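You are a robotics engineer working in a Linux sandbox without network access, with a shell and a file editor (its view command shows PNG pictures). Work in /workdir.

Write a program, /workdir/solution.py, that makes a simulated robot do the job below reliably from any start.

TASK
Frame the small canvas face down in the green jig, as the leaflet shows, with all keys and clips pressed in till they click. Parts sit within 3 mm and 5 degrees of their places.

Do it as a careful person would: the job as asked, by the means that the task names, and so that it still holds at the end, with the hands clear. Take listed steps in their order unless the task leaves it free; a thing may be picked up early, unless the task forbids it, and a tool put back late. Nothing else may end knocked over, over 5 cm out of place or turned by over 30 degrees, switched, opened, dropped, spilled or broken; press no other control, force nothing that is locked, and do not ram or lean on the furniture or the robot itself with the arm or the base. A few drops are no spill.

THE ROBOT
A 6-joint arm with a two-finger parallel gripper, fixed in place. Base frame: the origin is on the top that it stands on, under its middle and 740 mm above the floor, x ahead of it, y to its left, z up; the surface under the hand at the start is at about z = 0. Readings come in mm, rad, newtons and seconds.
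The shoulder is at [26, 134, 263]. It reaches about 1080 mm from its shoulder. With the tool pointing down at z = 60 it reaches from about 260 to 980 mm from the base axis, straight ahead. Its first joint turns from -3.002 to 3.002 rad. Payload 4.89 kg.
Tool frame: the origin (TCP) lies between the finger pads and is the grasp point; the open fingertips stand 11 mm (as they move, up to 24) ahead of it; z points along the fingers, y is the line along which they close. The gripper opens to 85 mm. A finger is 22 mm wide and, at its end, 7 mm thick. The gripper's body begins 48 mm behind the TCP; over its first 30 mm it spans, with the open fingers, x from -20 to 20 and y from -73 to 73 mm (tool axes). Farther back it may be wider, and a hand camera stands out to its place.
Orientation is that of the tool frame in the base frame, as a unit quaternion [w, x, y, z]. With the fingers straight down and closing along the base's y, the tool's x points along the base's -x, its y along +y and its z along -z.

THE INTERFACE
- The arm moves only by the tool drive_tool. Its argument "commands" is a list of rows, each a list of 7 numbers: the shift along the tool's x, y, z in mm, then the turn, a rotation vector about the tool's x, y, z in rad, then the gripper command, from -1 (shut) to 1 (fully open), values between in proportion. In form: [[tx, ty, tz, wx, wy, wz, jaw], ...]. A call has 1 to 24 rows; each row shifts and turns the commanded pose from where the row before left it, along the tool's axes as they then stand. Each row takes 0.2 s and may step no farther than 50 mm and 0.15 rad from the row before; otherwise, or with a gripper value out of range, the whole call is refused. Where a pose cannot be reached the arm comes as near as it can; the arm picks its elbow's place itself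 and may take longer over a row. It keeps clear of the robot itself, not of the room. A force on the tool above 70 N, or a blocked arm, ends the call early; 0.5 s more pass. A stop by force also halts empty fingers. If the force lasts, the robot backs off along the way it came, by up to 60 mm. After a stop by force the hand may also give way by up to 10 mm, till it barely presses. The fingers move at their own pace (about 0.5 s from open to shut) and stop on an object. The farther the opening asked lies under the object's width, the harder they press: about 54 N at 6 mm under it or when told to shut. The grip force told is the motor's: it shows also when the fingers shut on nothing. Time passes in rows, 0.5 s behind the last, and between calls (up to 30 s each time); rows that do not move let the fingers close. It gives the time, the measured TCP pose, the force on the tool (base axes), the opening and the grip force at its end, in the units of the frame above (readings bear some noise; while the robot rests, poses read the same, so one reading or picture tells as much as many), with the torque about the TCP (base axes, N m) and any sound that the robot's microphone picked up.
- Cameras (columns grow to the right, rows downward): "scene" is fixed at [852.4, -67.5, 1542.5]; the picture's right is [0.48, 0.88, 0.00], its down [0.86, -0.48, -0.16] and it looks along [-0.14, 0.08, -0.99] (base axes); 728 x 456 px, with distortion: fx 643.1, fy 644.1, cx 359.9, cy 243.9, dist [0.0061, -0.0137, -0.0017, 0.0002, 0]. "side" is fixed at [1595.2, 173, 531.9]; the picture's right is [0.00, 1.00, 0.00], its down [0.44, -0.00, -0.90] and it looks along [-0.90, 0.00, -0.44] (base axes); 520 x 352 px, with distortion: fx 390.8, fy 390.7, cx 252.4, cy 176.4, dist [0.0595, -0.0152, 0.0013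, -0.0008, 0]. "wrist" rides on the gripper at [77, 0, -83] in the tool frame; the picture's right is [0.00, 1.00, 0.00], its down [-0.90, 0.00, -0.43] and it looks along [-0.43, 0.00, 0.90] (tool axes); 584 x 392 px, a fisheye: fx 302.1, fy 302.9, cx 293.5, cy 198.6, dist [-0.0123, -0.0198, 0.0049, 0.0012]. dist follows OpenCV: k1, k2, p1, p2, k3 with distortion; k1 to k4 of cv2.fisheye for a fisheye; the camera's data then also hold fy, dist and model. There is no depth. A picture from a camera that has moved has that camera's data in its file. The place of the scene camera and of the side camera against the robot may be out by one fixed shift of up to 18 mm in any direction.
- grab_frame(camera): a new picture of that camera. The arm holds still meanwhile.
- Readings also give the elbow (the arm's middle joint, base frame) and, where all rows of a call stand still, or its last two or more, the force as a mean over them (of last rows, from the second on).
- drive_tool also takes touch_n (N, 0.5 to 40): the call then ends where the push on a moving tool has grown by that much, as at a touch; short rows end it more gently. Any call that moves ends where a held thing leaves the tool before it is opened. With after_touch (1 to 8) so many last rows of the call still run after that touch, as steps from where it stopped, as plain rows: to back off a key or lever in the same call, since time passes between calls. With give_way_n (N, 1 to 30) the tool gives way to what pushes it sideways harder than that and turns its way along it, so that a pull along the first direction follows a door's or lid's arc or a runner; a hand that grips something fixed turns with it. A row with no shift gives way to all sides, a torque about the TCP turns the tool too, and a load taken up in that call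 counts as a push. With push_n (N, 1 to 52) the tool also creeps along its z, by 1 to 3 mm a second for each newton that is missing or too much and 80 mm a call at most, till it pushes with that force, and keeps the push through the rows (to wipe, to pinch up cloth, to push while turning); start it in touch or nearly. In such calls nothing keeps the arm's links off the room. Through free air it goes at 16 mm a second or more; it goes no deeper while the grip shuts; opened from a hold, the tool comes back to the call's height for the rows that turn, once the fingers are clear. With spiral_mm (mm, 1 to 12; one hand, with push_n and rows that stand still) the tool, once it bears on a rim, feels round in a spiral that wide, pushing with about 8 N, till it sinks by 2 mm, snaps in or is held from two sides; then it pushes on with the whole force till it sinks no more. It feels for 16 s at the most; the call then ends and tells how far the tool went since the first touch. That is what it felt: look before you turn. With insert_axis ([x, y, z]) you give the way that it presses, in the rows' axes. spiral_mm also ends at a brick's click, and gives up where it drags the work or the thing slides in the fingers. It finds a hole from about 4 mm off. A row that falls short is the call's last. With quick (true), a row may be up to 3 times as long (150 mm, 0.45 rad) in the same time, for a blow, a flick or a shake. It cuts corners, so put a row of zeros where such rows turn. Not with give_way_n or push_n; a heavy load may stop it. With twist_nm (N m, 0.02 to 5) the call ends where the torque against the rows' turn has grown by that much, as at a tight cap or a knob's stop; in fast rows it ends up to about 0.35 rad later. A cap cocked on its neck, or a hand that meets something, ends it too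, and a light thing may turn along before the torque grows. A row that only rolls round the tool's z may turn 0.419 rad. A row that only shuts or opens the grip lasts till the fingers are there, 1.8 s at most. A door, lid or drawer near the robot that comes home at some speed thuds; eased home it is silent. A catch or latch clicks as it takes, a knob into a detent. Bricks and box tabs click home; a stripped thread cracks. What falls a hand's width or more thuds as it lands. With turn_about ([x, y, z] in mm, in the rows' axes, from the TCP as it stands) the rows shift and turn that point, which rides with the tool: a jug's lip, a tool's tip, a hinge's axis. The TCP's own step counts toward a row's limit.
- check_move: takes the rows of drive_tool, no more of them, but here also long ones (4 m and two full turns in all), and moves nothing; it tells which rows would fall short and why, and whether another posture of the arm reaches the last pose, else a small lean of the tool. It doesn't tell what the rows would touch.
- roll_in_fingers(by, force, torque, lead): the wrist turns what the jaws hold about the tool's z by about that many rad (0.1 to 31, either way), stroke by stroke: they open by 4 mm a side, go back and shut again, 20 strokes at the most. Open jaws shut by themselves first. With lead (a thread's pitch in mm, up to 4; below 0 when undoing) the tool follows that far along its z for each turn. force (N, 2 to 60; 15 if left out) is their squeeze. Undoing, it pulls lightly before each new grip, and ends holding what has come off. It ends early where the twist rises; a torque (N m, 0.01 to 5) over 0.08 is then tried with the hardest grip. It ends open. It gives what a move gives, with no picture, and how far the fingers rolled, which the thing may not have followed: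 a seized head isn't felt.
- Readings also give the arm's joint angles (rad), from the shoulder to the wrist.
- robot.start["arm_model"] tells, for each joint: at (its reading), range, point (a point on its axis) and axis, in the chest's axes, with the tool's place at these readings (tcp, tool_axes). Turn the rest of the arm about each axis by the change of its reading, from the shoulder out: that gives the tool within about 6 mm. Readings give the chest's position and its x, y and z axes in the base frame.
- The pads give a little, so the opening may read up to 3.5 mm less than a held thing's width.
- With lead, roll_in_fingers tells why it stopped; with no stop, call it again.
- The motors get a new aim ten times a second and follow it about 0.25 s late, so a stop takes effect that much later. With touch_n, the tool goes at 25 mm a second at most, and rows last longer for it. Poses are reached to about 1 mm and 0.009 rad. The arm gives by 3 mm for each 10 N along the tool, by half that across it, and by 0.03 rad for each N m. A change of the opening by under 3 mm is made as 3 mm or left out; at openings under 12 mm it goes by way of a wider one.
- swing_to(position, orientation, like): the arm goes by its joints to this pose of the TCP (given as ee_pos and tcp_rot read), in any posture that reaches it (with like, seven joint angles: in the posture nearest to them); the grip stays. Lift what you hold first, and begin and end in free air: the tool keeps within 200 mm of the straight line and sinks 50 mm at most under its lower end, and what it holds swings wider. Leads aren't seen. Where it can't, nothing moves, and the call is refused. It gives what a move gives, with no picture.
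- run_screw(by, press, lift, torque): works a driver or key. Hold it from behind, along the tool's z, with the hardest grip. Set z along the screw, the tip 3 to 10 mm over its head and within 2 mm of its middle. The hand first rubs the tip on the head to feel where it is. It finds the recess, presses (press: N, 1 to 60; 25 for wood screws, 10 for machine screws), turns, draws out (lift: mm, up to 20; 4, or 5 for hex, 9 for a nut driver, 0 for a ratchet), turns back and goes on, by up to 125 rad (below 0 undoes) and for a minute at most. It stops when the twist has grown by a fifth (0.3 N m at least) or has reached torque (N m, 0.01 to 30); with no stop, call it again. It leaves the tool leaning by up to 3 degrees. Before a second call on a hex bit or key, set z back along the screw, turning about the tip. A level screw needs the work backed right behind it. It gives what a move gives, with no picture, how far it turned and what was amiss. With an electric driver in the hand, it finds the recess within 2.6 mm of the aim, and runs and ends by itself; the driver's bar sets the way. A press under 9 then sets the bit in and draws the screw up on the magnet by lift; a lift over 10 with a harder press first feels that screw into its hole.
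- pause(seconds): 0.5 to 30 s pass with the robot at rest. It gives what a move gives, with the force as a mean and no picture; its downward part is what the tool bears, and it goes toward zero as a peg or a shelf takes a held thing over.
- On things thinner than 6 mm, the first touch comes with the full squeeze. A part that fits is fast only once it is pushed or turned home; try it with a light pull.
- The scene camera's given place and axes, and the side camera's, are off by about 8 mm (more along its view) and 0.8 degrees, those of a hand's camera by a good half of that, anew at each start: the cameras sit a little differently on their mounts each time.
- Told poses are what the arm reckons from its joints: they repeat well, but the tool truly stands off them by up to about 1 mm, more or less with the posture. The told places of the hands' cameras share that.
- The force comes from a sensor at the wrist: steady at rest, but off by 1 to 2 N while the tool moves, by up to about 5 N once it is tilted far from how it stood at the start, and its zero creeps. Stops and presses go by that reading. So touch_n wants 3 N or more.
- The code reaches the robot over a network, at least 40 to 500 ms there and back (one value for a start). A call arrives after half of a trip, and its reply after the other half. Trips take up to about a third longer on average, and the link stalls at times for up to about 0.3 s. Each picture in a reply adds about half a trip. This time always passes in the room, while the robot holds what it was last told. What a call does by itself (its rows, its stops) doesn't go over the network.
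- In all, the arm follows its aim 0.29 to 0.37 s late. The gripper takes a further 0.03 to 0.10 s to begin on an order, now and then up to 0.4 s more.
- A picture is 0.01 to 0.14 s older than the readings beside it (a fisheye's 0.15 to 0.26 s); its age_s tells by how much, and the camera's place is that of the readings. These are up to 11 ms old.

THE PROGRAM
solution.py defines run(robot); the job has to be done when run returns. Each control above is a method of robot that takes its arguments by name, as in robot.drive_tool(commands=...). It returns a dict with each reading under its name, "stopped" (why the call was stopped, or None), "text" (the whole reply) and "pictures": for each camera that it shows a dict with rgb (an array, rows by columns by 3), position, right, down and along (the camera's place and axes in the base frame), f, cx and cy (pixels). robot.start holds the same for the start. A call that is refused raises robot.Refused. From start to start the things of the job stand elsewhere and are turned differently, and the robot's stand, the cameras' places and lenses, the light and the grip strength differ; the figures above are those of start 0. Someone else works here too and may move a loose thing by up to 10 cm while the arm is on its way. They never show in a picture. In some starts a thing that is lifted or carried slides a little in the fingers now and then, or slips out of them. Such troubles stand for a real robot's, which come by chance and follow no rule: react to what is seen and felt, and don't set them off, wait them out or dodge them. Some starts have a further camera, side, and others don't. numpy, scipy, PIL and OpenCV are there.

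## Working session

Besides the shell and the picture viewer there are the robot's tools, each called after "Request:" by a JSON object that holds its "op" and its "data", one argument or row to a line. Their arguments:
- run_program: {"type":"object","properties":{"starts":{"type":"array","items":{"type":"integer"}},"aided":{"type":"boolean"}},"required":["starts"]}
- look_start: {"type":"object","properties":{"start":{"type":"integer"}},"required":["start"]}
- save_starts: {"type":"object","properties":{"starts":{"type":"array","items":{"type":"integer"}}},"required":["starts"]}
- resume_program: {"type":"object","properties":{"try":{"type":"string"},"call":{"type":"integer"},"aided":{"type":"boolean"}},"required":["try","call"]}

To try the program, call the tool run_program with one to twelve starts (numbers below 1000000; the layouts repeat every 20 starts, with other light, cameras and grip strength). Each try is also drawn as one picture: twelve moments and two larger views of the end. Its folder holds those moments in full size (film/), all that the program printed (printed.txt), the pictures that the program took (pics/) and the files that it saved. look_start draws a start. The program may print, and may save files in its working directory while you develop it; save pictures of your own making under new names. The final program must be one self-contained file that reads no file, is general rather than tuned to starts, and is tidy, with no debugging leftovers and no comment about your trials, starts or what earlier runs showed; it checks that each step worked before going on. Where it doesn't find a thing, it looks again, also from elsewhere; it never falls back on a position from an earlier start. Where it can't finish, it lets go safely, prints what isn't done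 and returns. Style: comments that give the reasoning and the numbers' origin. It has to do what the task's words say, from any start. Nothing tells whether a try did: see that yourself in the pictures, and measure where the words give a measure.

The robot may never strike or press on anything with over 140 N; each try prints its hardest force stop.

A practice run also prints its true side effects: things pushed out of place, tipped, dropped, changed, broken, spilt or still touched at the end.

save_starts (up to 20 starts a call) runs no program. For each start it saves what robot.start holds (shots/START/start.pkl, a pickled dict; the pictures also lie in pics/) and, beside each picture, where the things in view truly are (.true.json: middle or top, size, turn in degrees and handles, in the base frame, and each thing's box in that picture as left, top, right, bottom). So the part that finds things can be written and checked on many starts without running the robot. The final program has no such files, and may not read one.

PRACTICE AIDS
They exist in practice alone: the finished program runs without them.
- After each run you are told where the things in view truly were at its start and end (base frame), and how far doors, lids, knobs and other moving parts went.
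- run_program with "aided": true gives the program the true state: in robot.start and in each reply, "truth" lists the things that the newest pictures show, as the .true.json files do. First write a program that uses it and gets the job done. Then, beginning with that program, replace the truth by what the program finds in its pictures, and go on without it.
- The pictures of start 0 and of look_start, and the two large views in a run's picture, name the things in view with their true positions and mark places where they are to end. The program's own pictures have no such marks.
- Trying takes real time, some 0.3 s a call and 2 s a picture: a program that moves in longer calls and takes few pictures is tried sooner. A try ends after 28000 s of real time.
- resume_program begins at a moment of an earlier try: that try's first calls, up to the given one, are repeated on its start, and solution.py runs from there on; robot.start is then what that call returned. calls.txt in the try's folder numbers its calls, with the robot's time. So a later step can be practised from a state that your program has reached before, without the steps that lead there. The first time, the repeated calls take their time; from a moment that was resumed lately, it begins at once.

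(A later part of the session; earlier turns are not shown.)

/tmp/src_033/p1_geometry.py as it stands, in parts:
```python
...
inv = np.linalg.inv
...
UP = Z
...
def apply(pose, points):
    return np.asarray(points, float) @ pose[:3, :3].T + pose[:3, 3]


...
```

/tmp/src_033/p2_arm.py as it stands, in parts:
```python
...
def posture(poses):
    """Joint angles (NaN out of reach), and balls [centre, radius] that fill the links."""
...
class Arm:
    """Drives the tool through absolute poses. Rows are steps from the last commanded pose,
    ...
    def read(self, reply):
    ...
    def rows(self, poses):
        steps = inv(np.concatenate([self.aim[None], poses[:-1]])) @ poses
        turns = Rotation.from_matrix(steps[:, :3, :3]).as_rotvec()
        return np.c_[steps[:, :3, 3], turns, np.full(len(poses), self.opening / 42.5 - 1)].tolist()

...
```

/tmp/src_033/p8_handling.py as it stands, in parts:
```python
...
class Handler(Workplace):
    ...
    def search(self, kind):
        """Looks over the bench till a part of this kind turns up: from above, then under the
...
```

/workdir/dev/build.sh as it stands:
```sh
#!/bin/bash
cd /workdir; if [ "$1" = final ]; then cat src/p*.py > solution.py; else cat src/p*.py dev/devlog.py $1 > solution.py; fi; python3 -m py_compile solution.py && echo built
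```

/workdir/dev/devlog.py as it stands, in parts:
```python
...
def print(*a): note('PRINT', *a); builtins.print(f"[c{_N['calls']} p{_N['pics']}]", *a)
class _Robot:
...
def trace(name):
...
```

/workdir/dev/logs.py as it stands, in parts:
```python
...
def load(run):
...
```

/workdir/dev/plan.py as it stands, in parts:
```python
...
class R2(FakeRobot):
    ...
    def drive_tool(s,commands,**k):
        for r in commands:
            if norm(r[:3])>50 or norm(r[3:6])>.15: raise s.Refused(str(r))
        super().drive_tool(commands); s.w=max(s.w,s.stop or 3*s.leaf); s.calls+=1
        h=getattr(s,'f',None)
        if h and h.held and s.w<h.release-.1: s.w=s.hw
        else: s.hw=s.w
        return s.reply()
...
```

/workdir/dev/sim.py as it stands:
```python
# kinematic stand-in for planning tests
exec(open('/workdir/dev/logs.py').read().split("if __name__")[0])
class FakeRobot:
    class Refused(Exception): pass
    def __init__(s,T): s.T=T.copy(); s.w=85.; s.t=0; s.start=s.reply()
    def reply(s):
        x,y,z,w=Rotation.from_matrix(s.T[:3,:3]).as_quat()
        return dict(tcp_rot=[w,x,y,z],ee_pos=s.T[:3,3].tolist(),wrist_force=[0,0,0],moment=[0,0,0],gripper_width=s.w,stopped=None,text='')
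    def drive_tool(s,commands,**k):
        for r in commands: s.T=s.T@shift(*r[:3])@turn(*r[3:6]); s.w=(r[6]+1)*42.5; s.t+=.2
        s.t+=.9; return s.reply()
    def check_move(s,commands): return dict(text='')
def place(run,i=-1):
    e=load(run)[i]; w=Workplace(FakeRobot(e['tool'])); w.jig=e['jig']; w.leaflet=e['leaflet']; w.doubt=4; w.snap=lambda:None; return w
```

```bash
cd /workdir; for s in 26 27 32; do echo == $s; grep -v "> check" runs/033_start$s/trace.txt | grep -B4 -A3 -i "above 70\|force on\|70 N" | cut -c1-210; done; echo == 27; grep -v "> check" runs/033_start27/trace.txt | sed -n '/p50 /,/p56/p' | head -12 | cut -c1-200;  echo == 28;  grep -v "> check" runs/033_start28/trace.txt | cut -c1-200
```

```text
== 26
 264    395 p39    fit set_key 1.00 [ 0.6  0.1  0.   0.   0.  -0.3]
 264    395 p39   sink [138.2 108.1  37. ]/-45.3 14.0 0.5  
 270    404 p39    = True [138.8 108.2  38.4]/-45.3 F [-1.  -0.7  0.1] M [ 0.09 -0.13 -0.01] w 20.0
 272    407 p39   press 
 281    418 p39      >  stopped in row 8: the force on the tool changed by as much as was asked; th [237.1 537.4  61.2] [-0.1 -0.3  1. ]
 284    422 p39      > snap  [237.3 537.7  59.9] [-2.9 -4.9 18.6]
 285    424 p39    = True -0.100  F [-0.3 -0.4 -0.3] M [ 0.06 -0.03 -0.03] w 0.0
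 285    424 p39  fill <seat key [-138. -108.]>
--
 339    498 p45    fit set_key 1.00 [ 0.6 -0.1  0.   0.   0.   0.2]
 339    498 p45   sink [-137.8 -108.1   37. ]/-44.8 14.0 0.5  
 344    506 p45    = True [-138.  -108.3   37.9]/-44.8 F [-0.4 -0.6  0.5] M [ 0.09 -0.01 -0.02] w 20.0
 346    509 p45   press 
 355    520 p45      >  stopped in row 8: the force on the tool changed by as much as was asked; th [452.9 261.5  61.2] [-0.4 -0.5  1.2]
 357    523 p45      > snap  [453.4 261.6  59.8] [-3.5 -1.6 12.9]
 358    525 p45    = True -0.200  F [-0.3 -0.2 -0.3] M [ 0.03 -0.02 -0.03] w 0.0
 358    525 p45  fill <seat key [ 138. -108.]>
--
 383    557 p48    fit set_key 1.00 [ 0.2 -0.7  0.   0.   0.  -0. ]
 383    557 p48   sink [ 138.4 -108.    37. ]/45.0 14.0 0.5  
 389    566 p48    = True [ 138.7 -107.6   38. ]/45.0 F [ 0.1 -0.8  0.4] M [ 0.12  0.02 -0.02] w 20.0
 391    569 p48   press 
 400    580 p48      >  stopped in row 8: the force on the tool changed by as much as was asked; th [454.  537.6  61.4] [-0.1 -0.3  0.6]
 403    584 p48      > snap  [454.  537.8  60.1] [-5.3 -5.1 18.5]
 404    586 p48    = True 0.1000  F [ 0.1 -0.9 -0.4] M [ 0.13  0.03 -0.02] w 0.0
 404    586 p48  fill <seat key [-138.  108.]>
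--
 413    600 p50     fit take 0.98 [-0.3  0.   0.  -0.  -0.  -0. ]
 413    600 p50    close_on <key [316. 234.   7.] m0.99 f0> <g o32 w0.29>
 425    614 p50     =  [314.8 234.5   7.2]/-33.8 F [ 0.5  -1.1   0.27] M [0.16 0.17 0.04] w 20.0
 425    614 p50   set_down [260. 260.   8.]/-33.6
 429    624 p50      >  stopped in row 7: the force on the tool changed by as much as was asked; th [ 69.8 670.   26.2] [0.4 0.6 2.3]
 435    632 p51   take <key [260. 260.   8.] m1.00 f0> <g o32 w0.95>
 439    638 p52     fit take 0.97 [0.  0.3 0.  0.  0.  0.3]
 439    638 p52     fit take 0.98 [-0.  -0.1  0.   0.   0.  -0.3]
--
 455    658 p53    fit set_key 1.00 [ 0.  -0.2  0.   0.   0.   0. ]
 455    658 p53   sink [-138.1  108.3   37. ]/45.0 14.0 0.5  
 461    667 p53    = True [-137.9  108.5   37.3]/45.0 F [ 0.2 -0.4  0.1] M [ 0.07  0.04 -0.01] w 20.0
 463    670 p53   press 
 472    681 p53      >  stopped in row 8: the force on the tool changed by as much as was asked; th [238.3 261.3  61. ] [ 0.1 -0.3  0.6]
 473    683 p53      > snap stopped in row 3: the force on the tool passed its limit at 70 N (the readi [238.5 261.3  59.9] [-2.6 -1.9 12.2]
 474    685 p53    = True -0.100  F [-0.1 -0.7 -0.2] M [ 0.1  -0.01 -0.02] w 0.0
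 474    685 p53  fill <seat canvas [0. 0.]>
 479    690 p54    fit check_frame 0.83 [-0.2 -0.   0.   0.   0.  -0. ]
--
 556    815 p63    close_on <clip [321.  79.   7.] m0.95 f0> <g o26 w0.77>
 566    828 p63     =  [322.1  68.8   7. ]/89.7 F [ 0.15 -1.1  -0.21] M [0.08 0.02 0.01] w 14.0
 571    837 p64    fit stand_clip 1.00 [ 0.5  1.4  0.   0.   0.  -0. ]
 571    837 p64   sink [  0.5 107.2  37. ]/-30.0 13.0 1.5  
 577    845 p64      >  stopped in row 6: the force on the tool changed by as much as was asked; th [255.5 390.   65.1] [1.8 0.7 0. ]
 578    864 p64    = True [  1.9 108.2  37.5]/-31.0 F [2.05 0.24 4.86] M [0.03 0.08 0.31] w 13.5
 584    871 p65    tab 70.5 2.85 [([243.0, 410.0, 38.0], 67.0, 0)]
 584    871 p65   turn_clip <seat clip [  0. 106.]> 1.2304
--
 604    898 p66    close_on <clip [-1. 96. 38.] m0.95 f0> <g o26 w1.27>
 616    912 p66     =  [  0.1 105.9  37. ]/-97.1 F [ 0.15 -0.06  0.83] M [ 0.02  0.02 -0.01] w 14.0
 623    919 p67    tab 0.0 2.88 [([250.0, 400.0, 38.0], -2.0, 0)]
 623    919 p67   press 
 632    931 p67      >  stopped in row 8: the force on the tool changed by as much as was asked; th [239.5 399.9  73.1] [ 0.2 -0.4  1.2]
 637    938 p67      > snap  [239.5 399.9  71.6] [-5.9 -7.1 33. ]
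 638    940 p67    = True -0.400  F [ 0.1 -0.8 -0.1] M [ 0.13  0.01 -0.03] w 0.0
 638    940 p67  fill <seat clip [   0. -106.]>
--
 647    954 p69    close_on <clip [235. -88.   7.] m0.96 f0> <g o26 w0.77>
 659    968 p69     =  [237.1 -97.5   7. ]/97.7 F [ 0.02 -0.93 -0.13] M [ 0.16 -0.06 -0.02] w 14.0
 663    975 p70    fit stand_clip 1.00 [ 0.5 -0.1  0.   0.   0.   0. ]
 663    975 p70   sink [   0.1 -105.6   37. ]/60.0 13.0 1.5  
 669    983 p70      >  stopped in row 7: the force on the tool changed by as much as was asked; th [461.9 418.1  65. ] [2.6 4.2 3.9]
 670   1002 p70    = True [   0.7 -104.4   37.1]/56.1 F [ 2.19  4.77 11.21] M [ 0.18 -0.12  0.18] w 14.0
 676   1009 p71    tab 152.5 2.60 [([442.0, 405.0, 38.0], 155.0, 0)]
 676   1009 p71   turn_clip <seat clip [   0. -106.]> 2.6616
--
 699   1040 p72    close_on <clip [  0. -96.  38.] m0.96 f0> <g o26 w1.21>
 711   1054 p72     =  [  -0.3 -106.4   37. ]/86.7 F [-0.45 -0.45  0.18] M [ 0.11 -0.02 -0.02] w 14.0
 718   1061 p73    tab 179.5 2.58 [([442.0, 400.0, 38.0], 184.0, 0)]
 718   1061 p73   press 
 727   1073 p73      >  stopped in row 8: the force on the tool changed by as much as was asked; th [452.8 399.9  73.1] [ 0.4 -0.9  0.7]
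 732   1080 p73      > snap  [452.5 400.   71.9] [-8.1 -6.4 33.4]
 733   1082 p73    = True -0.099  F [0.1 0.  0.6] M [ 0.01  0.01 -0.03] w 0.0
 733   1082 p73  fill <seat clip [136.  -0.]>
--
 775   1149 p77    close_on <clip [144.   5.  38.] m0.96 f0> <g o26 w1.27>
 782   1158 p77     =  [135.8  -0.6  37. ]/31.4 F [-0.58 -0.37  0.65] M [ 0.08 -0.04  0.  ] w 14.0
 789   1170 p78    tab 269.0 2.72 [([345.0, 524.0, 38.0], -89.0, 0)]
 789   1170 p78   press 
 798   1181 p78      >  stopped in row 8: the force on the tool changed by as much as was asked; th [345.8 535.   73. ] [ 0.5 -0.3  1.1]
 802   1187 p78      > snap  [345.9 535.9  72. ] [-5.  -6.9 25.2]
 803   1189 p78    = True 0.0  F [-0.4 -0.4  0.6] M [ 0.06 -0.07 -0.02] w 0.0
 803   1189 p78  fill <seat clip [-136.   -0.]>
--
 836   1250 p83     fit take 0.94 [-0.2  0.  -0.   0.  -0.1  0. ]
 836   1250 p83    close_on <clip [476. 109.   7.] m0.95 f0> <g o32 w0.49>
 848   1265 p83     =  [466.4 106.7   7. ]/8.8 F [-0.42 -1.46 -0.39] M [ 0.23 -0.07 -0.04] w 21.9
 848   1265 p83   set_down [390.3  97.5   7. ]/8.8
 856   1276 p83      >  stopped in row 7: the force on the tool changed by as much as was asked; th [248.8 783.1  27.7] [-0.5 -1.5  0.6]
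 862   1282 p84   take <clip [400. 100.   7.] m0.95 f0> <g o26 w0.77>
 867   1291 p85     fit take 0.93 [-0.5  0.   0.4  0.   0.6 -0. ]
 867   1291 p85     fit take 0.93 [ 0.3  0.  -0.2  0.  -0.3  0. ]
--
 893   1329 p87    close_on <clip [-127.   -5.   38.] m0.95 f0> <g o26 w1.27>
 905   1344 p87     =  [-136.2    0.    37. ]/-27.2 F [-0.78 -0.07  0.67] M [ 0.01 -0.1  -0.02] w 14.0
 912   1351 p88    tab 89.0 2.99 [([346.0, 273.0, 38.0], 89.0, 0)]
 912   1351 p88   press 
 921   1363 p88      >  stopped in row 8: the force on the tool changed by as much as was asked; th [346.3 263.7  73.1] [-0.7 -0.4  0.5]
 924   1367 p88      > snap  [346.2 263.7  71.8] [-5.6 -2.5 19.3]
 925   1369 p88    = True -0.200  F [-0.4 -0.1 -0.5] M [ 0.01 -0.07 -0.03] w 0.0
 930   1374 p89  PRINT the canvas is framed
== 27
 322    548 p41    close_on <key [399.  66.   8.] m0.99 f0> <g o32 w0.67>
 334    565 p41     =  [398.3  65.7   8. ]/52.1 F [-0.63 -0.93  0.44] M [ 0.15 -0.11  0.  ] w 19.9
 338    571 p42    fit set_key 1.00 [-0.3  0.   0.   0.   0.   0.6]
 338    571 p42   sink [ 138.3 -107.8   37. ]/45.7 14.0 0.5  
 344    580 p42      >  stopped in row 10: the force on the tool changed by as much as was asked; t [451.2 537.8  68.4] [-0.4 -0.2  0.5]
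 345    588 p42      >  stopped in row 3: it sank and bears again, or is held from two sides; the c [452.6 535.8  59.7] [-1.   0.6  1.2]
 345    588 p42    = True [ 136.9 -108.7   35.5]/45.8 F [-0.55 -1.03  7.74] M [ 0.1  -0.03 -0.01] w 19.9
 347    591 p42   press 
--
 365    620 p44     fit take 0.98 [ 0.2  0.1  0.   0.   0.  -0.4]
 365    620 p44    close_on <key [433. 136.   8.] m0.99 f0> <g o27 w0.29>
 377    637 p44     =  [432.8 135.8   8. ]/60.4 F [-0.94  0.34 -0.48] M [ 0.07 -0.08 -0.02] w 14.1
 377    637 p44   set_down [340.  80.   8.]/59.9
 385    649 p44      >  stopped in row 6: the force on the tool changed by as much as was asked; th [273.2 735.3  26.2] [-0.8  0.1 -0.5]
 391    657 p45   take <key [340.  79.   8.] m0.99 f0> <g o32 w0.95>
 396    666 p46     fit take 0.98 [ 0.2  0.6  0.   0.   0.  -0. ]
 396    666 p46     fit take 0.97 [-0.1 -0.4  0.   0.   0.   0.1]
--
 410    688 p47    fit set_key 1.00 [0.1 0.  0.  0.  0.  0.2]
 410    688 p47   sink [-137.6  108.3   37. ]/45.3 14.0 0.5  
 416    698 p47    = True [-137.7  108.1   37.9]/45.2 F [-0.4 -0.8  1.2] M [ 0.11 -0.05  0.03] w 19.9
 418    701 p47   press 
 427    714 p47      >  stopped in row 8: the force on the tool changed by as much as was asked; th [235.9 262.   60.5] [-1.1 -0.6  1.5]
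 429    717 p47      > snap stopped in row 1: the force on the tool passed its limit at 70 N (the readi [236.1 262.   59.6] [ 0.5 -0.1  0.7]
 430    718 p47    = True -0.399  F [-0.3 -1.   0.4] M [ 0.14 -0.03 -0.01] w 0.0
 430    718 p47  fill <seat canvas [0. 0.]>
 435    724 p48    fit check_frame 0.83 [-0.1  0.1  0.   0.   0.  -0.1]
== 32
 206    357 p31     =  [-472.6  -71.8    0. ]/-90.5 F [ 0.06 -0.17  0.8 ] M [ 0.06  0.13 -0.02] w 33.9
 206    357 p31   lay_moulding [-138.    0.   12.]/-90.0
 210    363 p32     fit bring 0.74 [-0.2  0.2  0.4 -0.1 -0.6 -0. ]
 210    363 p32     held: truth - est [ 0.4 -0.3 -0.6] yaw 0.0 0.1 tilt 0
 214    372 p32      >  stopped in row 7: the force on the tool changed by as much as was asked; th [346.4 262.4  49.6] [-0.1 -0.8 -0.3]
 214    372 p32    = False [-137.9    0.1   16.9]/-90.1 F [-0.1 -0.8 -0.3] M [ 0.11 -0.03 -0.03] w 33.9
 215    373 p32   lay_moulding [-138.    0.   12.]/-90.0
 219    377 p33     fit bring 0.74 [ 0.7  0.3  0.7 -0.1 -2.8 -0.1]
--
 367    620 p45    close_on <key [379.  71.   8.] m0.99 f0> <g o32 w0.74>
 375    632 p45     =  [378.8  70.6   8. ]/22.0 F [ 0.1  -0.33  0.93] M [ 0.06  0.   -0.05] w 19.8
 379    639 p46    fit set_key 1.00 [ 0.4 -0.1  0.   0.   0.   0.7]
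 379    639 p46   sink [-137.3  108.6   37. ]/45.7 14.0 0.5  
 385    649 p46      >  stopped in row 6: the force on the tool changed by as much as was asked; th [237.7 263.5  71.8] [ 0.3 -0.3  0. ]
 386    651 p46      >  stopped in row 3: the force on the tool passed its limit at 70 N (the readi [237.6 263.5  60.2] [ 0.8 -0.7  2.2]
 386    651 p46    = True [-137.2  108.2   35.4]/45.6 F [-0.11 -0.81  2.29] M [ 0.15  0.12 -0.06] w 19.8
 388    654 p46   press 
 392    661 p46      >  stopped in row 8: the force on the tool changed by as much as was asked; th [237.3 263.2  60.9] [ 0.2 -0.5  1. ]
 394    664 p46      > snap stopped in row 1: the force on the tool passed its limit at 70 N (the readi [237.1 263.1  60.1] [ 0.6 -0.9  0.4]
 395    666 p46    = True 0.1000  F [ 0.2 -0.2 -1. ] M [ 0.06  0.02 -0.08] w 0.0
 395    666 p46  fill <seat canvas [0. 0.]>
 400    672 p47    fit check_frame 0.83 [ 0.7 -0.1  0.   0.   0.  -0. ]
--
 500    856 p58    close_on <clip [  9. 101.  38.] m0.91 f0> <g o26 w1.27>
 508    868 p58     =  [  0.6 105.7  37. ]/-29.5 F [0.21 0.04 0.07] M [-0.03  0.04 -0.06] w 14.1
 515    878 p59    tab 1.0 3.09 [([250.0, 401.0, 38.0], 1.0, 0)]
 515    878 p59   press 
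 519    886 p59      >  stopped in row 8: the force on the tool changed by as much as was asked; th [240.1 401.7  72.8] [ 0.  -0.3  1.5]
 523    892 p59      > snap  [239.8 401.7  71.7] [-3.6 -5.4 26.7]
 524    894 p59    = True -0.299  F [ 0.6 -0.3 -0.1] M [ 0.05  0.11 -0.08] w 0.0
 524    894 p59  fill <seat clip [   0. -106.]>
--
 533    908 p61     fit take 0.93 [-0.1  0.  -0.  -0.   0.1 -0. ]
 533    908 p61    close_on <clip [ 43. 219.   7.] m0.95 f0> <g o16 w1.21>
 545    926 p61     =  [ 35.1 225.4   7. ]/-40.3 F [ 0.34 -0.17  0.25] M [ 0.04  0.07 -0.07] w 1.6
 545    926 p61   set_down [ 35.7 209.1   7. ]/-70.4
 553    939 p61      >  stopped in row 6: the force on the tool changed by as much as was asked; th [155.  444.3  24.3] [-0.2 -0.3  0.3]
 559    947 p62   take <clip [ 41. 200.   7.] m0.95 f0> <g o26 w0.77>
 564    958 p63     fit take 0.94 [ 0.4  0.   0.4  0.   0.3 -0. ]
 564    958 p63     fit take 0.93 [-0.2  0.  -0.3  0.   0.2 -0. ]
 564    958 p63    close_on <clip [ 41. 200.   7.] m0.95 f0> <g o26 w0.77>
 576    976 p63     =  [ 37.1 209.2   7. ]/-71.1 F [-0.16 -0.77  0.44] M [ 0.2  -0.01 -0.05] w 14.1
 581    987 p64    fit stand_clip 1.00 [0.2 0.3 0.  0.  0.  0. ]
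 581    987 p64   sink [   0.4 -105.9   37. ]/60.0 13.0 1.5  
 587    996 p64      >  stopped in row 6: the force on the tool changed by as much as was asked; th [461.1 417.9  66. ] [ 0.1 -1.6 -1.4]
 588   1015 p64    = True [  -0.4 -104.4   38.2]/59.0 F [ 0.53 -1.64  2.44] M [-0.12  0.12 -0.24] w 14.1
 594   1024 p65    tab 157.0 2.73 [([441.0, 405.0, 38.0], 154.0, 0)]
 594   1024 p65   turn_clip <seat clip [   0. -106.]> 2.7401
--
 686   1188 p72    close_on <clip [231.  63.   7.] m0.94 f0> <g o26 w0.77>
 695   1202 p72     =  [239.3  68.3   7. ]/-138.8 F [0.17 0.1  1.11] M [-0.03  0.03 -0.04] w 14.1
 699   1209 p73    fit stand_clip 1.00 [-0. -1.  0.  0.  0. -0.]
 699   1209 p73   sink [135.7   0.5  37. ]/-150.0 13.0 1.5  
 705   1219 p73      >  stopped in row 8: the force on the tool changed by as much as was asked; th [362.9 547.   64.3] [-0.1 -1.5 -2.4]
 706   1238 p73    = True [134.6   1.7  36.8]/-151.3 F [ 0.78 -1.5   0.95] M [-0.17  0.39 -0.17] w 14.1
 712   1246 p74    tab 298.5 3.17 [([350.0, 527.0, 38.0], -56.0, 0)]
 712   1246 p74   turn_clip <seat clip [136.  -0.]> 5.2098
--
 735   1280 p75    close_on <clip [127.  -1.  38.] m0.94 f0> <g o26 w1.27>
 744   1294 p75     =  [136.6   0.6  37. ]/-174.5 F [ 0.08 -0.56  0.58] M [ 0.1   0.   -0.06] w 14.1
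 751   1302 p76    tab 270.5 3.45 [([345.0, 526.0, 38.0], -89.0, 0)]
 751   1302 p76   press 
 760   1316 p76      >  stopped in row 8: the force on the tool changed by as much as was asked; th [345.5 537.2  73.1] [ 0.5 -0.9  0.4]
 764   1323 p76      > snap  [345.9 537.1  71.5] [-5.4 -7.6 27.2]
 765   1324 p76    = True -0.5  F [ 0.6 -0.5 -0.3] M [ 0.08  0.13 -0.07] w 0.0
 765   1324 p76  fill <seat clip [-136.   -0.]>
--
 825   1442 p83    close_on <clip [361. 279.   7.] m0.92 f0> <g o26 w0.77>
 837   1460 p83     =  [368.9 285.2   7. ]/-148.1 F [ 0.31 -0.5  -0.29] M [ 0.11  0.06 -0.1 ] w 14.1
 842   1473 p84    fit stand_clip 1.00 [-1.4  0.1  0.   0.   0.  -0. ]
 842   1473 p84   sink [-137.    1.   37.]/-30.0 13.0 1.5  
 848   1483 p84      >  stopped in row 7: the force on the tool changed by as much as was asked; th [363.  253.6  65.8] [ 0.8 -0.1 -1.4]
 849   1496 p84      >  stopped in row 3: the held thing left the tool; the commanded pose is now t [367.6 247.2  57.2] [ 2.4 -0.2 -0.8]
 849   1496 p84  PRINT trying again: a clip has slipped in the fingers
 849   1496 p84  recover a clip
--
 917   1605 p92    close_on <clip [-125.    0.   38.] m0.84 f1> <g o26 w1.27>
 929   1622 p92     =  [-135.4    0.6   37. ]/3.2 F [-0.22 -0.39  0.36] M [ 0.08  0.05 -0.03] w 14.1
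 936   1630 p93    tab 89.0 3.08 [([346.0, 274.0, 38.0], 88.0, 0)]
 936   1630 p93   press 
 942   1641 p93      >  stopped in row 8: the force on the tool changed by as much as was asked; th [345.7 264.9  73. ] [-0.2 -0.5  1.8]
 945   1646 p93      > snap  [346.  264.8  71.7] [-5.7 -2.9 19.2]
 946   1648 p93    = True -0.299  F [ 0.  -0.2 -0.3] M [ 0.04  0.04 -0.04] w 0.0
 946   1648 p93  shift_leaflet  
== 27
 443    738 p50  PRINT trying again: a clip was not where it had been
 443    738 p50  recover a clip
 443    738 p50  fill <seat canvas [0. 0.]>
 447    744 p51    fit check_frame 0.84 [-0.1  0.2  0.   0.   0.  -0.1]
 447    744 p51   set_aside <clip [118. -85.  29.] m0.65 f0>
 451    751 p52    search_near 
 455    756 p53  PRINT trying again: a clip was not where it had been
 455    756 p53  recover a clip
 455    756 p53  fill <seat canvas [0. 0.]>
 459    762 p54    fit check_frame 0.84 [-0.2  0.2  0.   0.   0.  -0.1]
 459    762 p54   set_aside <clip [117.  87.  29.] m0.73 f0>
 463    771 p55    search_near 
== 28
  24     41 p6    fit find_leaflet 0.56 [ 0.5 -4.6 -2.9 -0.1  1.2 -0.8]
  55     93 p13   fit calibrate 0.99 [-0.4  0.1 -0.2  0.   0.  -0.1]
  55     93 p13   fit find_leaflet 0.94 [ 0.5  2.7  2.3  0.   0.4 -0. ]
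  55     93 p13   fit calibrate 0.99 [ 0.   0.  -0.2  0.   0.  -0. ]
  55     93 p13   fit find_leaflet 0.94 [ 0.   3.   1.7  0.   0.1 -0.2]
  72    130 p17  shift_leaflet  
  76    138 p18    fit find_leaflet 1.00 [-0.1  1.4  0.3  0.3  0.7 -0.4]
  76    138 p18   slide_leaflet 
  76    138 p18    set_aside <key [168. 216.   8.] m0.98 f0> 
  80    145 p19     take <key [168. 216.   8.] m0.99 f0> <g o32 w1.73>
  85    156 p20       fit take 0.10 [-1.9  2.9  0.   0.   0.  -2.5]
  85    156 p20       fit take 0.53 [ 2.  -2.8  0.   0.   0.   2.2]
  85    156 p20  PRINT trying again: a key was not where it had been
  85    156 p20  recover a key 
  85    156 p20  shift_leaflet  
  90    162 p21    fit find_leaflet 1.00 [ 4.6  1.2  0.5  0.3  1.1 -0. ]
  90    162 p21   slide_leaflet 
  90    162 p21    set_aside <key [168. 216.   8.] m0.99 f0.3> 
  94    170 p22     search_near 
  98    176 p23  PRINT trying again: a key was not where it had been
  98    176 p23  recover a key 
  98    176 p23  shift_leaflet  
 102    184 p24    fit find_leaflet 1.00 [ 3.6  1.1  0.5  0.3  1.2 -0.1]
 102    184 p24   slide_leaflet 
 102    184 p24    set_aside <key [161. 275.   8.] m0.83 f0> 
 110    204 p26      fit fit_freely 0.87 [ 0.5 -0.3 -1.5 -3.2 -3.2 -1. ]
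 110    204 p26      fit fit_freely 0.87 [-0.5  0.3 -1.5  3.2  3.2 -1. ]
 110    204 p26      fit fit_freely 0.87 [ 0.5 -0.3 -1.5 -3.2 -3.2 -1. ]
 110    204 p26      fit fit_freely 0.87 [-0.5  0.3 -1.5  3.2  3.2 -1. ]
 110    204 p26      fit fit_freely 0.86 [ 0.5  0.2  1.5 -3.1  3.1  0.9]
 110    204 p26      fit fit_freely 0.86 [-0.5 -0.2  1.5  3.1 -3.1  0.9]
 110    204 p26      fit fit_freely 0.87 [  0.3  -6.2  -2.7 -31.   -2.    0.5]
 110    204 p26      fit fit_freely 0.88 [-0.3 -5.4  2.8 25.9 -2.5 -1.2]
 110    204 p26      fit fit_freely 0.85 [ -0.6  -4.   -0.6 -24.3   3.3  -1.1]
 110    204 p26      fit fit_freely 0.85 [ 0.6 -3.8  0.7 22.4  3.8  1.3]
 110    204 p26      fit fit_freely 0.85 [ -0.6   3.8   0.7 -22.4  -3.8   1.3]
 110    204 p26      fit fit_freely 0.85 [ 0.6  4.  -0.6 24.3 -3.3 -1.1]
 110    204 p26     take <key [160. 276.   8.] m0.88 f0> <g o32 w1.39>
 116    222 p27       fit take 0.81 [ 0.5 -1.  -0.1  0.1 -0.1  1.6]
 116    222 p27       fit take 0.81 [-0.2  0.3  0.  -0.1  0.1 -1.4]
 116    222 p27      close_on <key [161. 275.   8.] m0.88 f0> <g o32 w1.39>
 128    238 p27       =  [160.9 275.3   7.9]/-131.3 F [-0.14 -0.04  1.02] M [-0.03 -0.03 -0.01] w 20.5
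 128    238 p27     set_down [260. 260.   8.]/-130.7
 136    250 p27        >  stopped in row 6: the force on the tool changed by as much as was asked; th [597.2 478.   28.6] [-1.1 -0.5  0.9]
 138    253 p27    set_aside <clip [228. 443.   7.] m0.68 f0> 
 143    264 p28     search_near 
 148    271 p29  PRINT trying again: a clip was not where it had been
 148    271 p29  recover a clip
 148    271 p29  shift_leaflet  
 153    283 p30    fit find_leaflet 1.00 [ 4.2  1.3  0.7  0.3  1.2 -0. ]
 153    283 p30   slide_leaflet 
 153    283 p30    set_aside <clip [216. 451.  17.] m0.78 f0> 
 161    300 p32      fit fit_freely 0.77 [  7.7   0.   -5.5 -10.4   5.9   7.9]
 161    300 p32      fit fit_freely 0.65 [ 1.1  1.4  0.8 17.4 -3.1 -7.9]
 161    300 p32      fit fit_freely 0.61 [-3.2 -0.4 -1.5 -2.  -2.9 -2.4]
 161    300 p32      fit fit_freely 0.63 [-2.7 -4.4 -1.3 -3.8 -1.8 14.5]
 161    300 p32      fit fit_freely 0.57 [-2.9  0.6 -0.3  7.5 -1.  -2.2]
 161    300 p32      fit fit_freely 0.63 [-2.7  3.4  1.8 13.6  8.   6.2]
 161    300 p32      fit fit_freely 0.62 [-0.7 -4.5  1.1 -4.4 -0.6 11.3]
 161    300 p32      fit fit_freely 0.62 [-0.7 -4.5  1.1 -4.4 -0.6 11.3]
 161    300 p32      fit fit_freely 0.47 [  6.5   0.2   6.8  -7.6 -13.   13.1]
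 161    300 p32      fit fit_freely 0.50 [-3.7  1.1  0.5  7.3  2.8 -2. ]
 161    300 p32      fit fit_freely 0.45 [  5.6   0.7   8.5   2.2 -35.   16. ]
 161    300 p32      fit fit_freely 0.74 [  9.4   0.1  -9.3  26.4   3.3 -17.6]
 161    300 p32  PRINT trying again: what seemed to be a clip does not look like one
 161    300 p32  PRINT giving up: what seemed to be a clip does not look like one
 165    312 p33  PRINT not done: long moulding, long moulding, short moulding, short moulding, key, key, key, key, canvas, clip, clip, clip, clip
 165    312 p33  PRINT robot 312 s, real 380 s, cpu 59 s
```

```bash
cd /workdir; grep -n "70 N" runs/033_start32/calls.txt | cut -c1-600 | head -3; sed -n 385,388p runs/033_start32/calls.txt | cut -c1-300; ls runs/033_start32; cat > dev/sinks.py <<'E'
import re,sys,glob,numpy as np
for f in sorted(glob.glob(f'runs/{sys.argv[1]}*/trace.txt')):
    L=[l for l in open(f) if '> check' not in l]; out=[]
    for i,l in enumerate(L):
        if ' sink ' in l and sys.argv[2] in L[i-1]:
            num=lambda s:np.array(re.search(r'\[([^\]]*)\]',s).group(1).split(),float)
            aim=num(l); j=i+1
            while ' = ' not in L[j] and 'PRINT' not in L[j]: j+=1
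            t=int(L[j].split()[1])-int(l.split()[1])
            fit=num(L[i-1])[:2]
            out.append(f"c{l.split()[0]} "+(f"{'T' if 'True' in L[j] else 'F'}{t}s {(num(L[j])-aim).round(1)}".replace('  ',' ') if ' = ' in L[j] else 'LOST'))
    print(f.split('/')[1][9:],' | '.join(out))
E
python dev/sinks.py 033 stand_clip; python dev/sinks.py 033 set_key
```

```text
385 648.6 s drive_tool
386 651.3 s drive_tool
387 652.8 s drive_tool
388 654.5 s drive_tool
calls.txt
film
film.png
log.pkl
pics
printed.txt
solution.py
trace.txt
21 c588 T9s [0.3 0. 2.2] | c658 T14s [ 0.5 -0.5 0.6] | c737 T13s [-0.7 -1.7 0.7]
22 c570 T7s [-0.2 0.6 2. ] | c638 T10s [-0.6 0.2 0.9] | c755 T10s [-1. -0.5 0.9] | c865 T9s [0.4 0.2 1.1]
23 c576 T10s [-0.7 0.  1.6] | c678 LOST | c728 T9s [-0.3 -1. -0.7] | c815 T8s [1.3 0.4 0.7] | c1028 T8s [ 0.6 -0.3 1. ]
24 c659 T15s [1.2 2.2 0.5] | c735 T8s [-0.4 0.8 1.4] | c810 T11s [0.2 0.3 0.6] | c871 T22s [-0.2 0.  0. ]
25 c481 T11s [0.2 0.2 0.2] | c581 T21s [-1.4 0.3 -0.2] | c673 T12s [-0.7 -1.  0.7] | c795 T9s [-0.2 -0.1 1.8]
26 c571 T27s [1.4 1. 0.5] | c663 T27s [0.6 1.2 0.1] | c761 T9s [0.2 0.5 1.7] | c879 T9s [-0.2 -0.5 1.8]
27 
28 
29 c660 T28s [-0.1 -1.4 -0.1] | c744 T13s [0.3 1. 0.6] | c811 T10s [-0.2 -0.4 1.4] | c905 T9s [0.2 0.2 1.6]
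30 c536 T8s [0.5 0.2 1.1] | c606 T11s [-0.1 -0.2 1.3] | c706 T8s [ 0.4 -0.4 2.2] | c843 T27s [2.6 1.8 1. ]
32 c486 T10s [0.2 0.3 1.7] | c581 T28s [-0.8 1.5 1.2] | c699 T29s [-1.1 1.2 -0.2] | c842 LOST | c903 T10s [0. 0.1 2. ]
33 c720 LOST | c774 T8s [ 0.2 -0.1 1.4] | c891 T11s [ 0.4 -0.3 0.4] | c991 T25s [-0.4 -0.5 0.3] | c1077 T25s [ 1.7 -1.4 -0.1]
21 c273 T9s [0.3 0.7 1.6] | c320 T9s [ 0.2 -0.2 1.1] | c361 T13s [-0.6 1.2 -1.1] | c458 T9s [ 0.9 -0.2 0.1]
22 c315 T8s [-0.2 0.2 0.8] | c347 T11s [ 1.2 0.4 -1.2] | c386 T7s [-0.6 -0.3 0.1] | c431 T8s [ 0.2 -0.2 0.7]
23 c265 T15s [ 0.5 -0.3 -2.2] | c312 T14s [ 0.4 0.7 -1.9] | c389 T15s [-0.5 -0.2 -1.8] | c477 T11s [-0.1 0.4 0.7]
24 c316 T12s [-1.3 0.6 -1.4] | c393 T8s [0.1 0.1 1.2] | c485 T6s [-0.3 0.3 0.5] | c574 T13s [-0.8 0.7 -1.8]
25 c281 T10s [0. 0. 1.] | c321 T12s [ 0.4 0.3 -1.6] | c362 T9s [-0.4 -0.6 0.6] | c402 T13s [-0.2 0.1 -2.2]
26 c264 T9s [0.6 0.1 1.4] | c339 T8s [-0.2 -0.2 0.9] | c383 T9s [0.3 0.4 1. ] | c455 T9s [0.2 0.2 0.3]
27 c250 T10s [0.3 0.1 1.2] | c292 T10s [0.1 0. 0.3] | c338 T17s [-1.4 -0.9 -1.5] | c410 T10s [-0.1 -0.2 0.9]
28 
29 c270 T14s [-0.6 -0.7 -1.3] | c335 T5s [ 0.2 -0.3 0.9] | c451 T10s [0.2 0.2 0.6] | c546 T10s [0.6 0.4 1.3]
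30 c334 T9s [0.2 0.1 1.3] | c376 T5s [0.2 0. 1.4] | c414 T14s [-1.3 1. -1.6] | c461 T14s [-0.6 1.8 -1.4]
32 c256 T10s [ 0.4 -0.4 1.4] | c297 T11s [-0.4 0.4 1.5] | c341 T10s [ 0. -0.2 0.8] | c379 T12s [ 0.1 -0.4 -1.6]
33 c322 T11s [ 0.5 0.6 -1.1] | c387 T11s [ 0.7 1.5 -1.1] | c532 T12s [-1.3 1.6 -1.1] | c630 T8s [0.4 0.2 1. ]
```

```bash
cd /workdir; cat > /tmp/s2.py <<'E'
exec(open('dev/sim.py').read()); import re
for run in sorted(os.path.basename(d) for d in glob.glob(f'runs/{sys.argv[1]}*')):
    L=[l for l in open(f'runs/{run}/trace.txt') if '> check' not in l]; P=load(run)
    for i,l in enumerate(L):
        if ' sink ' in l and 'stand_clip' in L[i-1]:
            num=lambda s,k=0:np.array(re.findall(r'\[([^\]]*)\]',s)[k].split(),float)
            e=P[int(l.split()[2][1:])-1]; g=e['held'][1]; part=e['tool']@inv(g); off=part[:3,3]-e['tool'][:3,3]
            j=i+1; s=''
            while ' = ' not in L[j] and 'PRINT' not in L[j]:
                if '>' in L[j]: s+=f" [{'touch' if 'as much' in L[j] else L[j].split(':')[1][:14] if ':' in L[j] else 'snap'} h{num(L[j],-2)[2]+off[2]-37:.1f} F{num(L[j],-1).round(0)}]"
                j+=1
            t=int(L[j].split()[1])-int(l.split()[1])
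            if t>11 or 'PRINT' in L[j]:
                d=apply(e['jig'],num(L[j]))-apply(e['jig'],num(l)) if ' = ' in L[j] else np.zeros(3); y=e['tool'][:3,1]; x=np.cross(y,UP); x*=np.sign(x@e['tool'][:3,2]+1e-9)
                print(run[9:],'c'+l.split()[0],'p',int(l.split()[2][1:])-1,f"lean {math.degrees(math.acos(-e['tool'][2,2])):.0f} jaw{'XYZ'[np.abs(g[:3,1]).argmax()]} {t}s",s,f"along {d@x:.1f} across {d@y:.1f}",'LOST'*('PRINT' in L[j]))
E
python /tmp/s2.py 033
```

```text
21 c658 p 76 lean 75 jawX 14s  [touch h9.3 F[3. 1. 1.]] [ it sank and b h0.4 F[2. 0. 2.]] along -0.6 across 0.4 
21 c737 p 82 lean 75 jawX 13s  [touch h9.4 F[ 4. -5.  4.]] [ it sank and b h0.5 F[ 3. -5.  4.]] along 1.5 across -1.1 
23 c678 p 73 lean 75 jawX 18s  [touch h7.0 F[0. 2. 0.]] [ the held thin h-0.5 F[2. 2. 0.]] along 0.0 across 0.0 LOST
24 c659 p 70 lean 75 jawX 15s  [touch h9.2 F[-2.  4.  4.]] [ it sank and b h-0.1 F[-0.  3.  4.]] along 2.5 across -0.1 
24 c871 p 86 lean 75 jawX 22s  [touch h8.0 F[-2.  4.  2.]] along -0.1 across -0.2 
25 c581 p 66 lean 75 jawX 21s  [touch h7.1 F[-3.  1. -1.]] [ it sank and b h-0.6 F[-3.  1.  0.]] along 0.7 across -1.3 
25 c673 p 73 lean 75 jawX 12s  [touch h8.5 F[-2. -2.  6.]] [ it sank and b h0.1 F[-2. -2.  7.]] along 1.2 across -0.2 
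26 c571 p 63 lean 75 jawX 27s  [touch h8.4 F[2. 1. 0.]] along 1.6 across 0.7 
26 c663 p 69 lean 75 jawX 27s  [touch h8.4 F[3. 4. 4.]] along 0.1 across 1.3 
29 c660 p 71 lean 75 jawX 28s  [touch h8.1 F[-0.  0.  1.]] along -1.3 across 0.6 
29 c744 p 77 lean 75 jawX 13s  [touch h8.8 F[0. 0. 1.]] [ it sank and b h0.2 F[0. 1. 3.]] along 1.0 across 0.3 
30 c843 p 84 lean 75 jawX 27s  [touch h8.4 F[ 0. -2. -1.]] along 2.9 across 1.4 
32 c581 p 63 lean 75 jawX 28s  [touch h9.0 F[ 0. -2. -1.]] along 1.4 across 0.9 
32 c699 p 72 lean 75 jawX 29s  [touch h7.2 F[-0. -2. -2.]] along 1.6 across -0.4 
32 c842 p 83 lean 75 jawX 23s  [touch h8.6 F[ 1. -0. -1.]] [ the held thin h0.0 F[ 2. -0. -1.]] along 0.0 across 0.0 LOST
33 c720 p 75 lean 75 jawX 20s  [touch h8.3 F[ 2. -6.  2.]] [ the held thin h0.7 F[ 3. -9.  1.]] along 0.0 across 0.0 LOST
33 c991 p 98 lean 75 jawX 25s  [touch h8.6 F[3. 2. 1.]] along 0.6 across -0.1 
33 c1077 p 105 lean 75 jawX 25s  [touch h8.1 F[ 1. -6.  0.]] along -0.4 across 2.2 
```

```bash
cd /workdir; grep -l "at 70 N" runs/*/trace.txt; cat dev/resume.py; cat > /tmp/exp.py <<'E'
def run(robot):
    robot=_Robot(robot); arm=Arm(robot); arm.opening=0.0
    print(robot.start['text'][:600]); print(posture(arm.pose[None])[0])
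    for f in (8,14,20):
        o=robot.drive_tool(commands=arm.rows(np.array([arm.aim]*3)),push_n=f); print(f,o['text'][:520])
    o=robot.drive_tool(commands=[[0,0,-8,0,0,0,-1]]); 
    o=robot.drive_tool(commands=[[0,0,0,0,0,0,-1]]*3,push_n=8,insert_axis=[0,0,1]); print(o['text'][:520])
E
dev/build.sh /tmp/exp.py
```

```text
runs/019_start12/trace.txt
runs/022_start12/trace.txt
runs/024_start12/trace.txt
runs/030_start12/trace.txt
runs/033_start26/trace.txt
runs/033_start27/trace.txt
runs/033_start32/trace.txt

def restore(robot, run, call):
    L = []
    with open(f'/workdir/runs/{run}/log.pkl', 'rb') as fh:
        while True:
            try: L.append(pickle.load(fh))
            except EOFError: break
    e = [x for x in L if x['call'] <= call][-1]
    f = Framer(_Robot(robot)); KIND = {k.name: k for k in COUNT}
    f.jig, f.leaflet, f.mount, f.gain, f.frame, f.leaflet_home, f.doubt = e['jig'], e['leaflet'], e['mount'], e['balance'], e['frame'], e['home'], 4.0
    for name, pose, placed, match in e['things']:
        t = Thing(KIND[name], pose, match, None); t.placed = placed; f.things.append(t)
        if placed:
            seat = min((s for s in f.seats if s.kind is t.kind), key=lambda s: distance(f.jig @ s.pose, pose)); seat.part, seat.done = t, True
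    if e['held']:
        f.arm.opening = 0.0; f.grasp = e['held'][1]; f.held_width = f.arm.width; f.release = 26
        f.held = Thing(KIND[e['held'][0]], np.eye(4), 1, None); f.held.pose = f.source = f.held_pose
    return f
built
```

Request:
{"op": "resume_program", "data": {
  "try": "033_start27",
  "call": 427,
  "aided": true
}}

```text
start 27: the program ran to its end; ended at 721 s after 5 calls; force stops 2, the hardest at 70 N; side effects: none; picture: runs/034_start27/film.png
truly, at the start (base frame, mm): long frame moulding middle [356.0, 168.0, 12.0], turned -173.0 degrees; short frame moulding middle [339.0, -2.0, 12.0], turned 179.0 degrees; long frame moulding middle [378.0, 75.0, 12.0], turned -5.0 degrees; short frame moulding middle [379.0, -104.0, 12.0], turned -16.0 degrees; small canvas middle [400.0, 809.0, 9.0], turned 91.0 degrees; dovetail key middle [477.0, 635.0, 8.0], turned -69.0 degrees; canvas clip middle [149.0, 414.0, 7.0], turned -80.0 degrees; dovetail key middle [279.0, 799.0, 8.0], turned 97.0 degrees; canvas clip middle [53.0, 695.0, 7.0], turned -40.0 degrees; dovetail key middle [153.0, 566.0, 8.0], turned -16.0 degrees; canvas clip middle [173.0, 744.0, 17.0], turned 74.0 degrees; dovetail key middle [209.0, 833.0, 8.0], turned -75.0 degrees; canvas clip middle [292.0, 618.0, 7.0], turned -93.0 degrees
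truly, at the end (base frame, mm): long frame moulding middle [240.0, 400.0, 24.0], turned -90.0 degrees; short frame moulding middle [345.0, 265.0, 24.0], turned 0.0 degrees; long frame moulding middle [450.0, 399.0, 24.0], turned 90.0 degrees; short frame moulding middle [345.0, 535.0, 24.0], turned 180.0 degrees; small canvas middle [400.0, 809.0, 9.0], turned 91.0 degrees; dovetail key middle [453.0, 262.0, 28.0], turned 180.0 degrees; canvas clip middle [149.0, 414.0, 7.0], turned -80.0 degrees; dovetail key middle [453.0, 537.0, 28.0], turned 90.0 degrees; canvas clip middle [53.0, 695.0, 7.0], turned -40.0 degrees; dovetail key middle [237.0, 538.0, 28.0], turned 0.0 degrees; canvas clip middle [173.0, 744.0, 17.0], turned 74.0 degrees; dovetail key middle [237.0, 262.0, 28.0], turned -90.0 degrees; canvas clip middle [292.0, 618.0, 7.0], turned -93.0 degrees; leaflet middle [-12.0, 402.0, 133.0], turned 90.0 degrees
rce: 38.6
joint angles: [0.538, 0.19, 0.0, 2.677, 2.862, 1.567, -0.251]
elbow: [125.0, 47.1, 679.8]
joints allow a turn about the tool's z of: [3.316, -2.793]
chest position: [0.0, 0.1, 262.8]
chest axes: [[1.0, 0.0, 0.0], [0.0, 1.0, 0.0], [0.0, 0.0, 1.0]]
stopped in row 8: the force on the tool changed by as much as was asked; the commanded pose now lies on the row's line, as far along as the tool got
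[c0 p0] [[ 0.54  0.19  2.68  2.86  1.57 -0.25]]
[c1 p0] 8 time_s: 715.7
ee_pos: [236.5, 262.3, 60.3]
tcp_rot: [-0.002, -0.384, 0.923, 0.002]
wrist_force: [-0.5, -0.9, 9.9]
mean force: [-1.56, -1.04, 7.2]
moment: [0.09, 0.0, 0.01]
gripper_width: 0.0
gripper_force: 39.0
joint angles: [0.538, 0.192, 0.0, 2.677, 2.866, 1.567, -0.251]
elbow: [125.9, 47.9, 680.1]
joints allow a turn about the tool's z of: [3.316, -2.793]
chest position: [0.0, 0.1, 262.8]
chest axes: [[1.0, 0.0, 0.0], [0.0, 1.0, 0.0001], [0.0, -0.0001, 1.0]]
[c2 p0] 14 time_s: 716.6
ee_pos: [236.2, 262.2, 59.5]
tcp_rot: [-0.003, -0.384, 0.923, 0.002]
wrist_force: [0.5, -0.1, 0.7]
moment: [0.02, 0.06, 0.01]
gripper_width: 0.0
gripper_force: 39.4
joint angles: [0.538, 0.194, 0.0, 2.677, 2.866, 1.566, -0.253]
elbow: [127.0, 47.9, 680.0]
joints allow a turn about the tool's z of: [3.316, -2.793]
chest position: [0.0, 0.1, 262.8]
chest axes: [[1.0, 0.0, -0.0001], [0.0, 1.0, -0.0001], [0.0001, 0.0001, 1.0]]
heard: snap
stops so far: 1, the hardest at 70 N
stopped in row 1: the force on
[c3 p0] 20 time_s: 717.9
ee_pos: [236.3, 262.5, 59.6]
tcp_rot: [-0.003, -0.384, 0.923, 0.002]
wrist_force: [-0.6, -0.1, 0.7]
mean force: [-2.62, -1.77, 9.27]
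moment: [0.01, -0.06, 0.0]
gripper_width: 0.0
gripper_force: 39.3
joint angles: [0.538, 0.195, 0.0, 2.676, 2.866, 1.567, -0.251]
elbow: [127.0, 47.9, 680.0]
joints allow a turn about the tool's z of: [3.316, -2.793]
chest position: [0.0, 0.1, 262.8]
chest axes: [[1.0, 0.0, 0.0], [0.0, 1.0, 0.0], [0.0, 0.0, 1.0]]
stops so far: 2, the hardest at 70 N
stopped in row 2: the 
[c5 p0] time_s: 720.7
ee_pos: [236.2, 262.3, 60.6]
tcp_rot: [-0.003, -0.384, 0.923, 0.002]
wrist_force: [-0.3, -0.5, 0.9]
mean force: [-0.47, -0.25, 0.3]
moment: [0.07, -0.02, 0.01]
gripper_width: 0.0
gripper_force: 39.1
joint angles: [0.538, 0.188, 0.0, 2.676, 2.861, 1.567, -0.251]
elbow: [125.1, 46.9, 680.0]
joints allow a turn about the tool's z of: [3.316, -2.793]
chest position: [0.0, 0.1, 262.8]
chest axes: [[1.0, 0.0, 0.0], [0.0, 1.0, 0.0], [0.0, 0.0, 1.0]]
stops so far: 2, the hardest at 70 N
```

```bash
cd /workdir; grep -h "at 70 N" runs/0{19,22,24,30}_start12/trace.txt | cut -c1-190 | head; cat > /tmp/exp.py <<'E'
def run(robot):
    robot=_Robot(robot); arm=Arm(robot); arm.opening=0.0
    def show(t,o): print(t,o['ee_pos'],o['wrist_force'],o.get('mean force'),o['moment'],o.get('heard'),(o['stopped'] or '')[:400])
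    for k in range(7):
        show('step',robot.drive_tool(commands=[[0,0,1,0,0,0,-1]]+[[0,0,0,0,0,0,-1]]*2))
    show('up',robot.drive_tool(commands=[[0,0,-7,0,0,0,-1]]))
    for f in (8,14,20):
        show(f,robot.drive_tool(commands=[[0,0,0,0,0,0,-1]]*3,push_n=f))
E
dev/build.sh /tmp/exp.py
```

```text
 489    608 p66      > snap stopped in row 3: the force on the tool passed its limit at 70 N (the readi [237.2 261.2  59.8] [ 1.1 -0.2  0.5]
 558    710 p74      >  stopped in row 3: the force on the tool passed its limit at 70 N (the readi [241.1 379.9  64.3] [4.2 0.8 4.8]
 570    729 p75      >  stopped in row 3: the force on the tool passed its limit at 70 N (the readi [241.4 379.4  64.2] [3.7 1.3 4.9]
  34    718 p6     >  stopped in row 1: the force on the tool passed its limit at 70 N (the readi [245.9 377.3  64.3] [4.4 2.7 7.6]
stops so far: 1, the hardest at 70 N
  53    744 p0     >  stopped in row 2: the force on the tool passed its limit at 70 N (the readi [244.  380.9  64.3] [4.3 0.2 4.1]
stops so far: 2, the hardest at 70 N
stopped in row 2: the force on the tool passed its limit at 70 N (the readings are from after the stop); the commanded pose is now the measured one
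  43    732 p6   PRINT     stopped in row 3: it sank and bears again, or is held from two sides; the commanded pose is now the measured one ['chest axes: [[1.0, 0.0, 0.0], [0.0, 1.0, 0.0], [
  75    768 p10  PRINT     stopped in row 3: it sank and bears again, or is held from two sides; the commanded pose is now the measured one ['chest axes: [[1.0, 0.0, 0.0], [0.0, 1.0, 0.0], [
built
```

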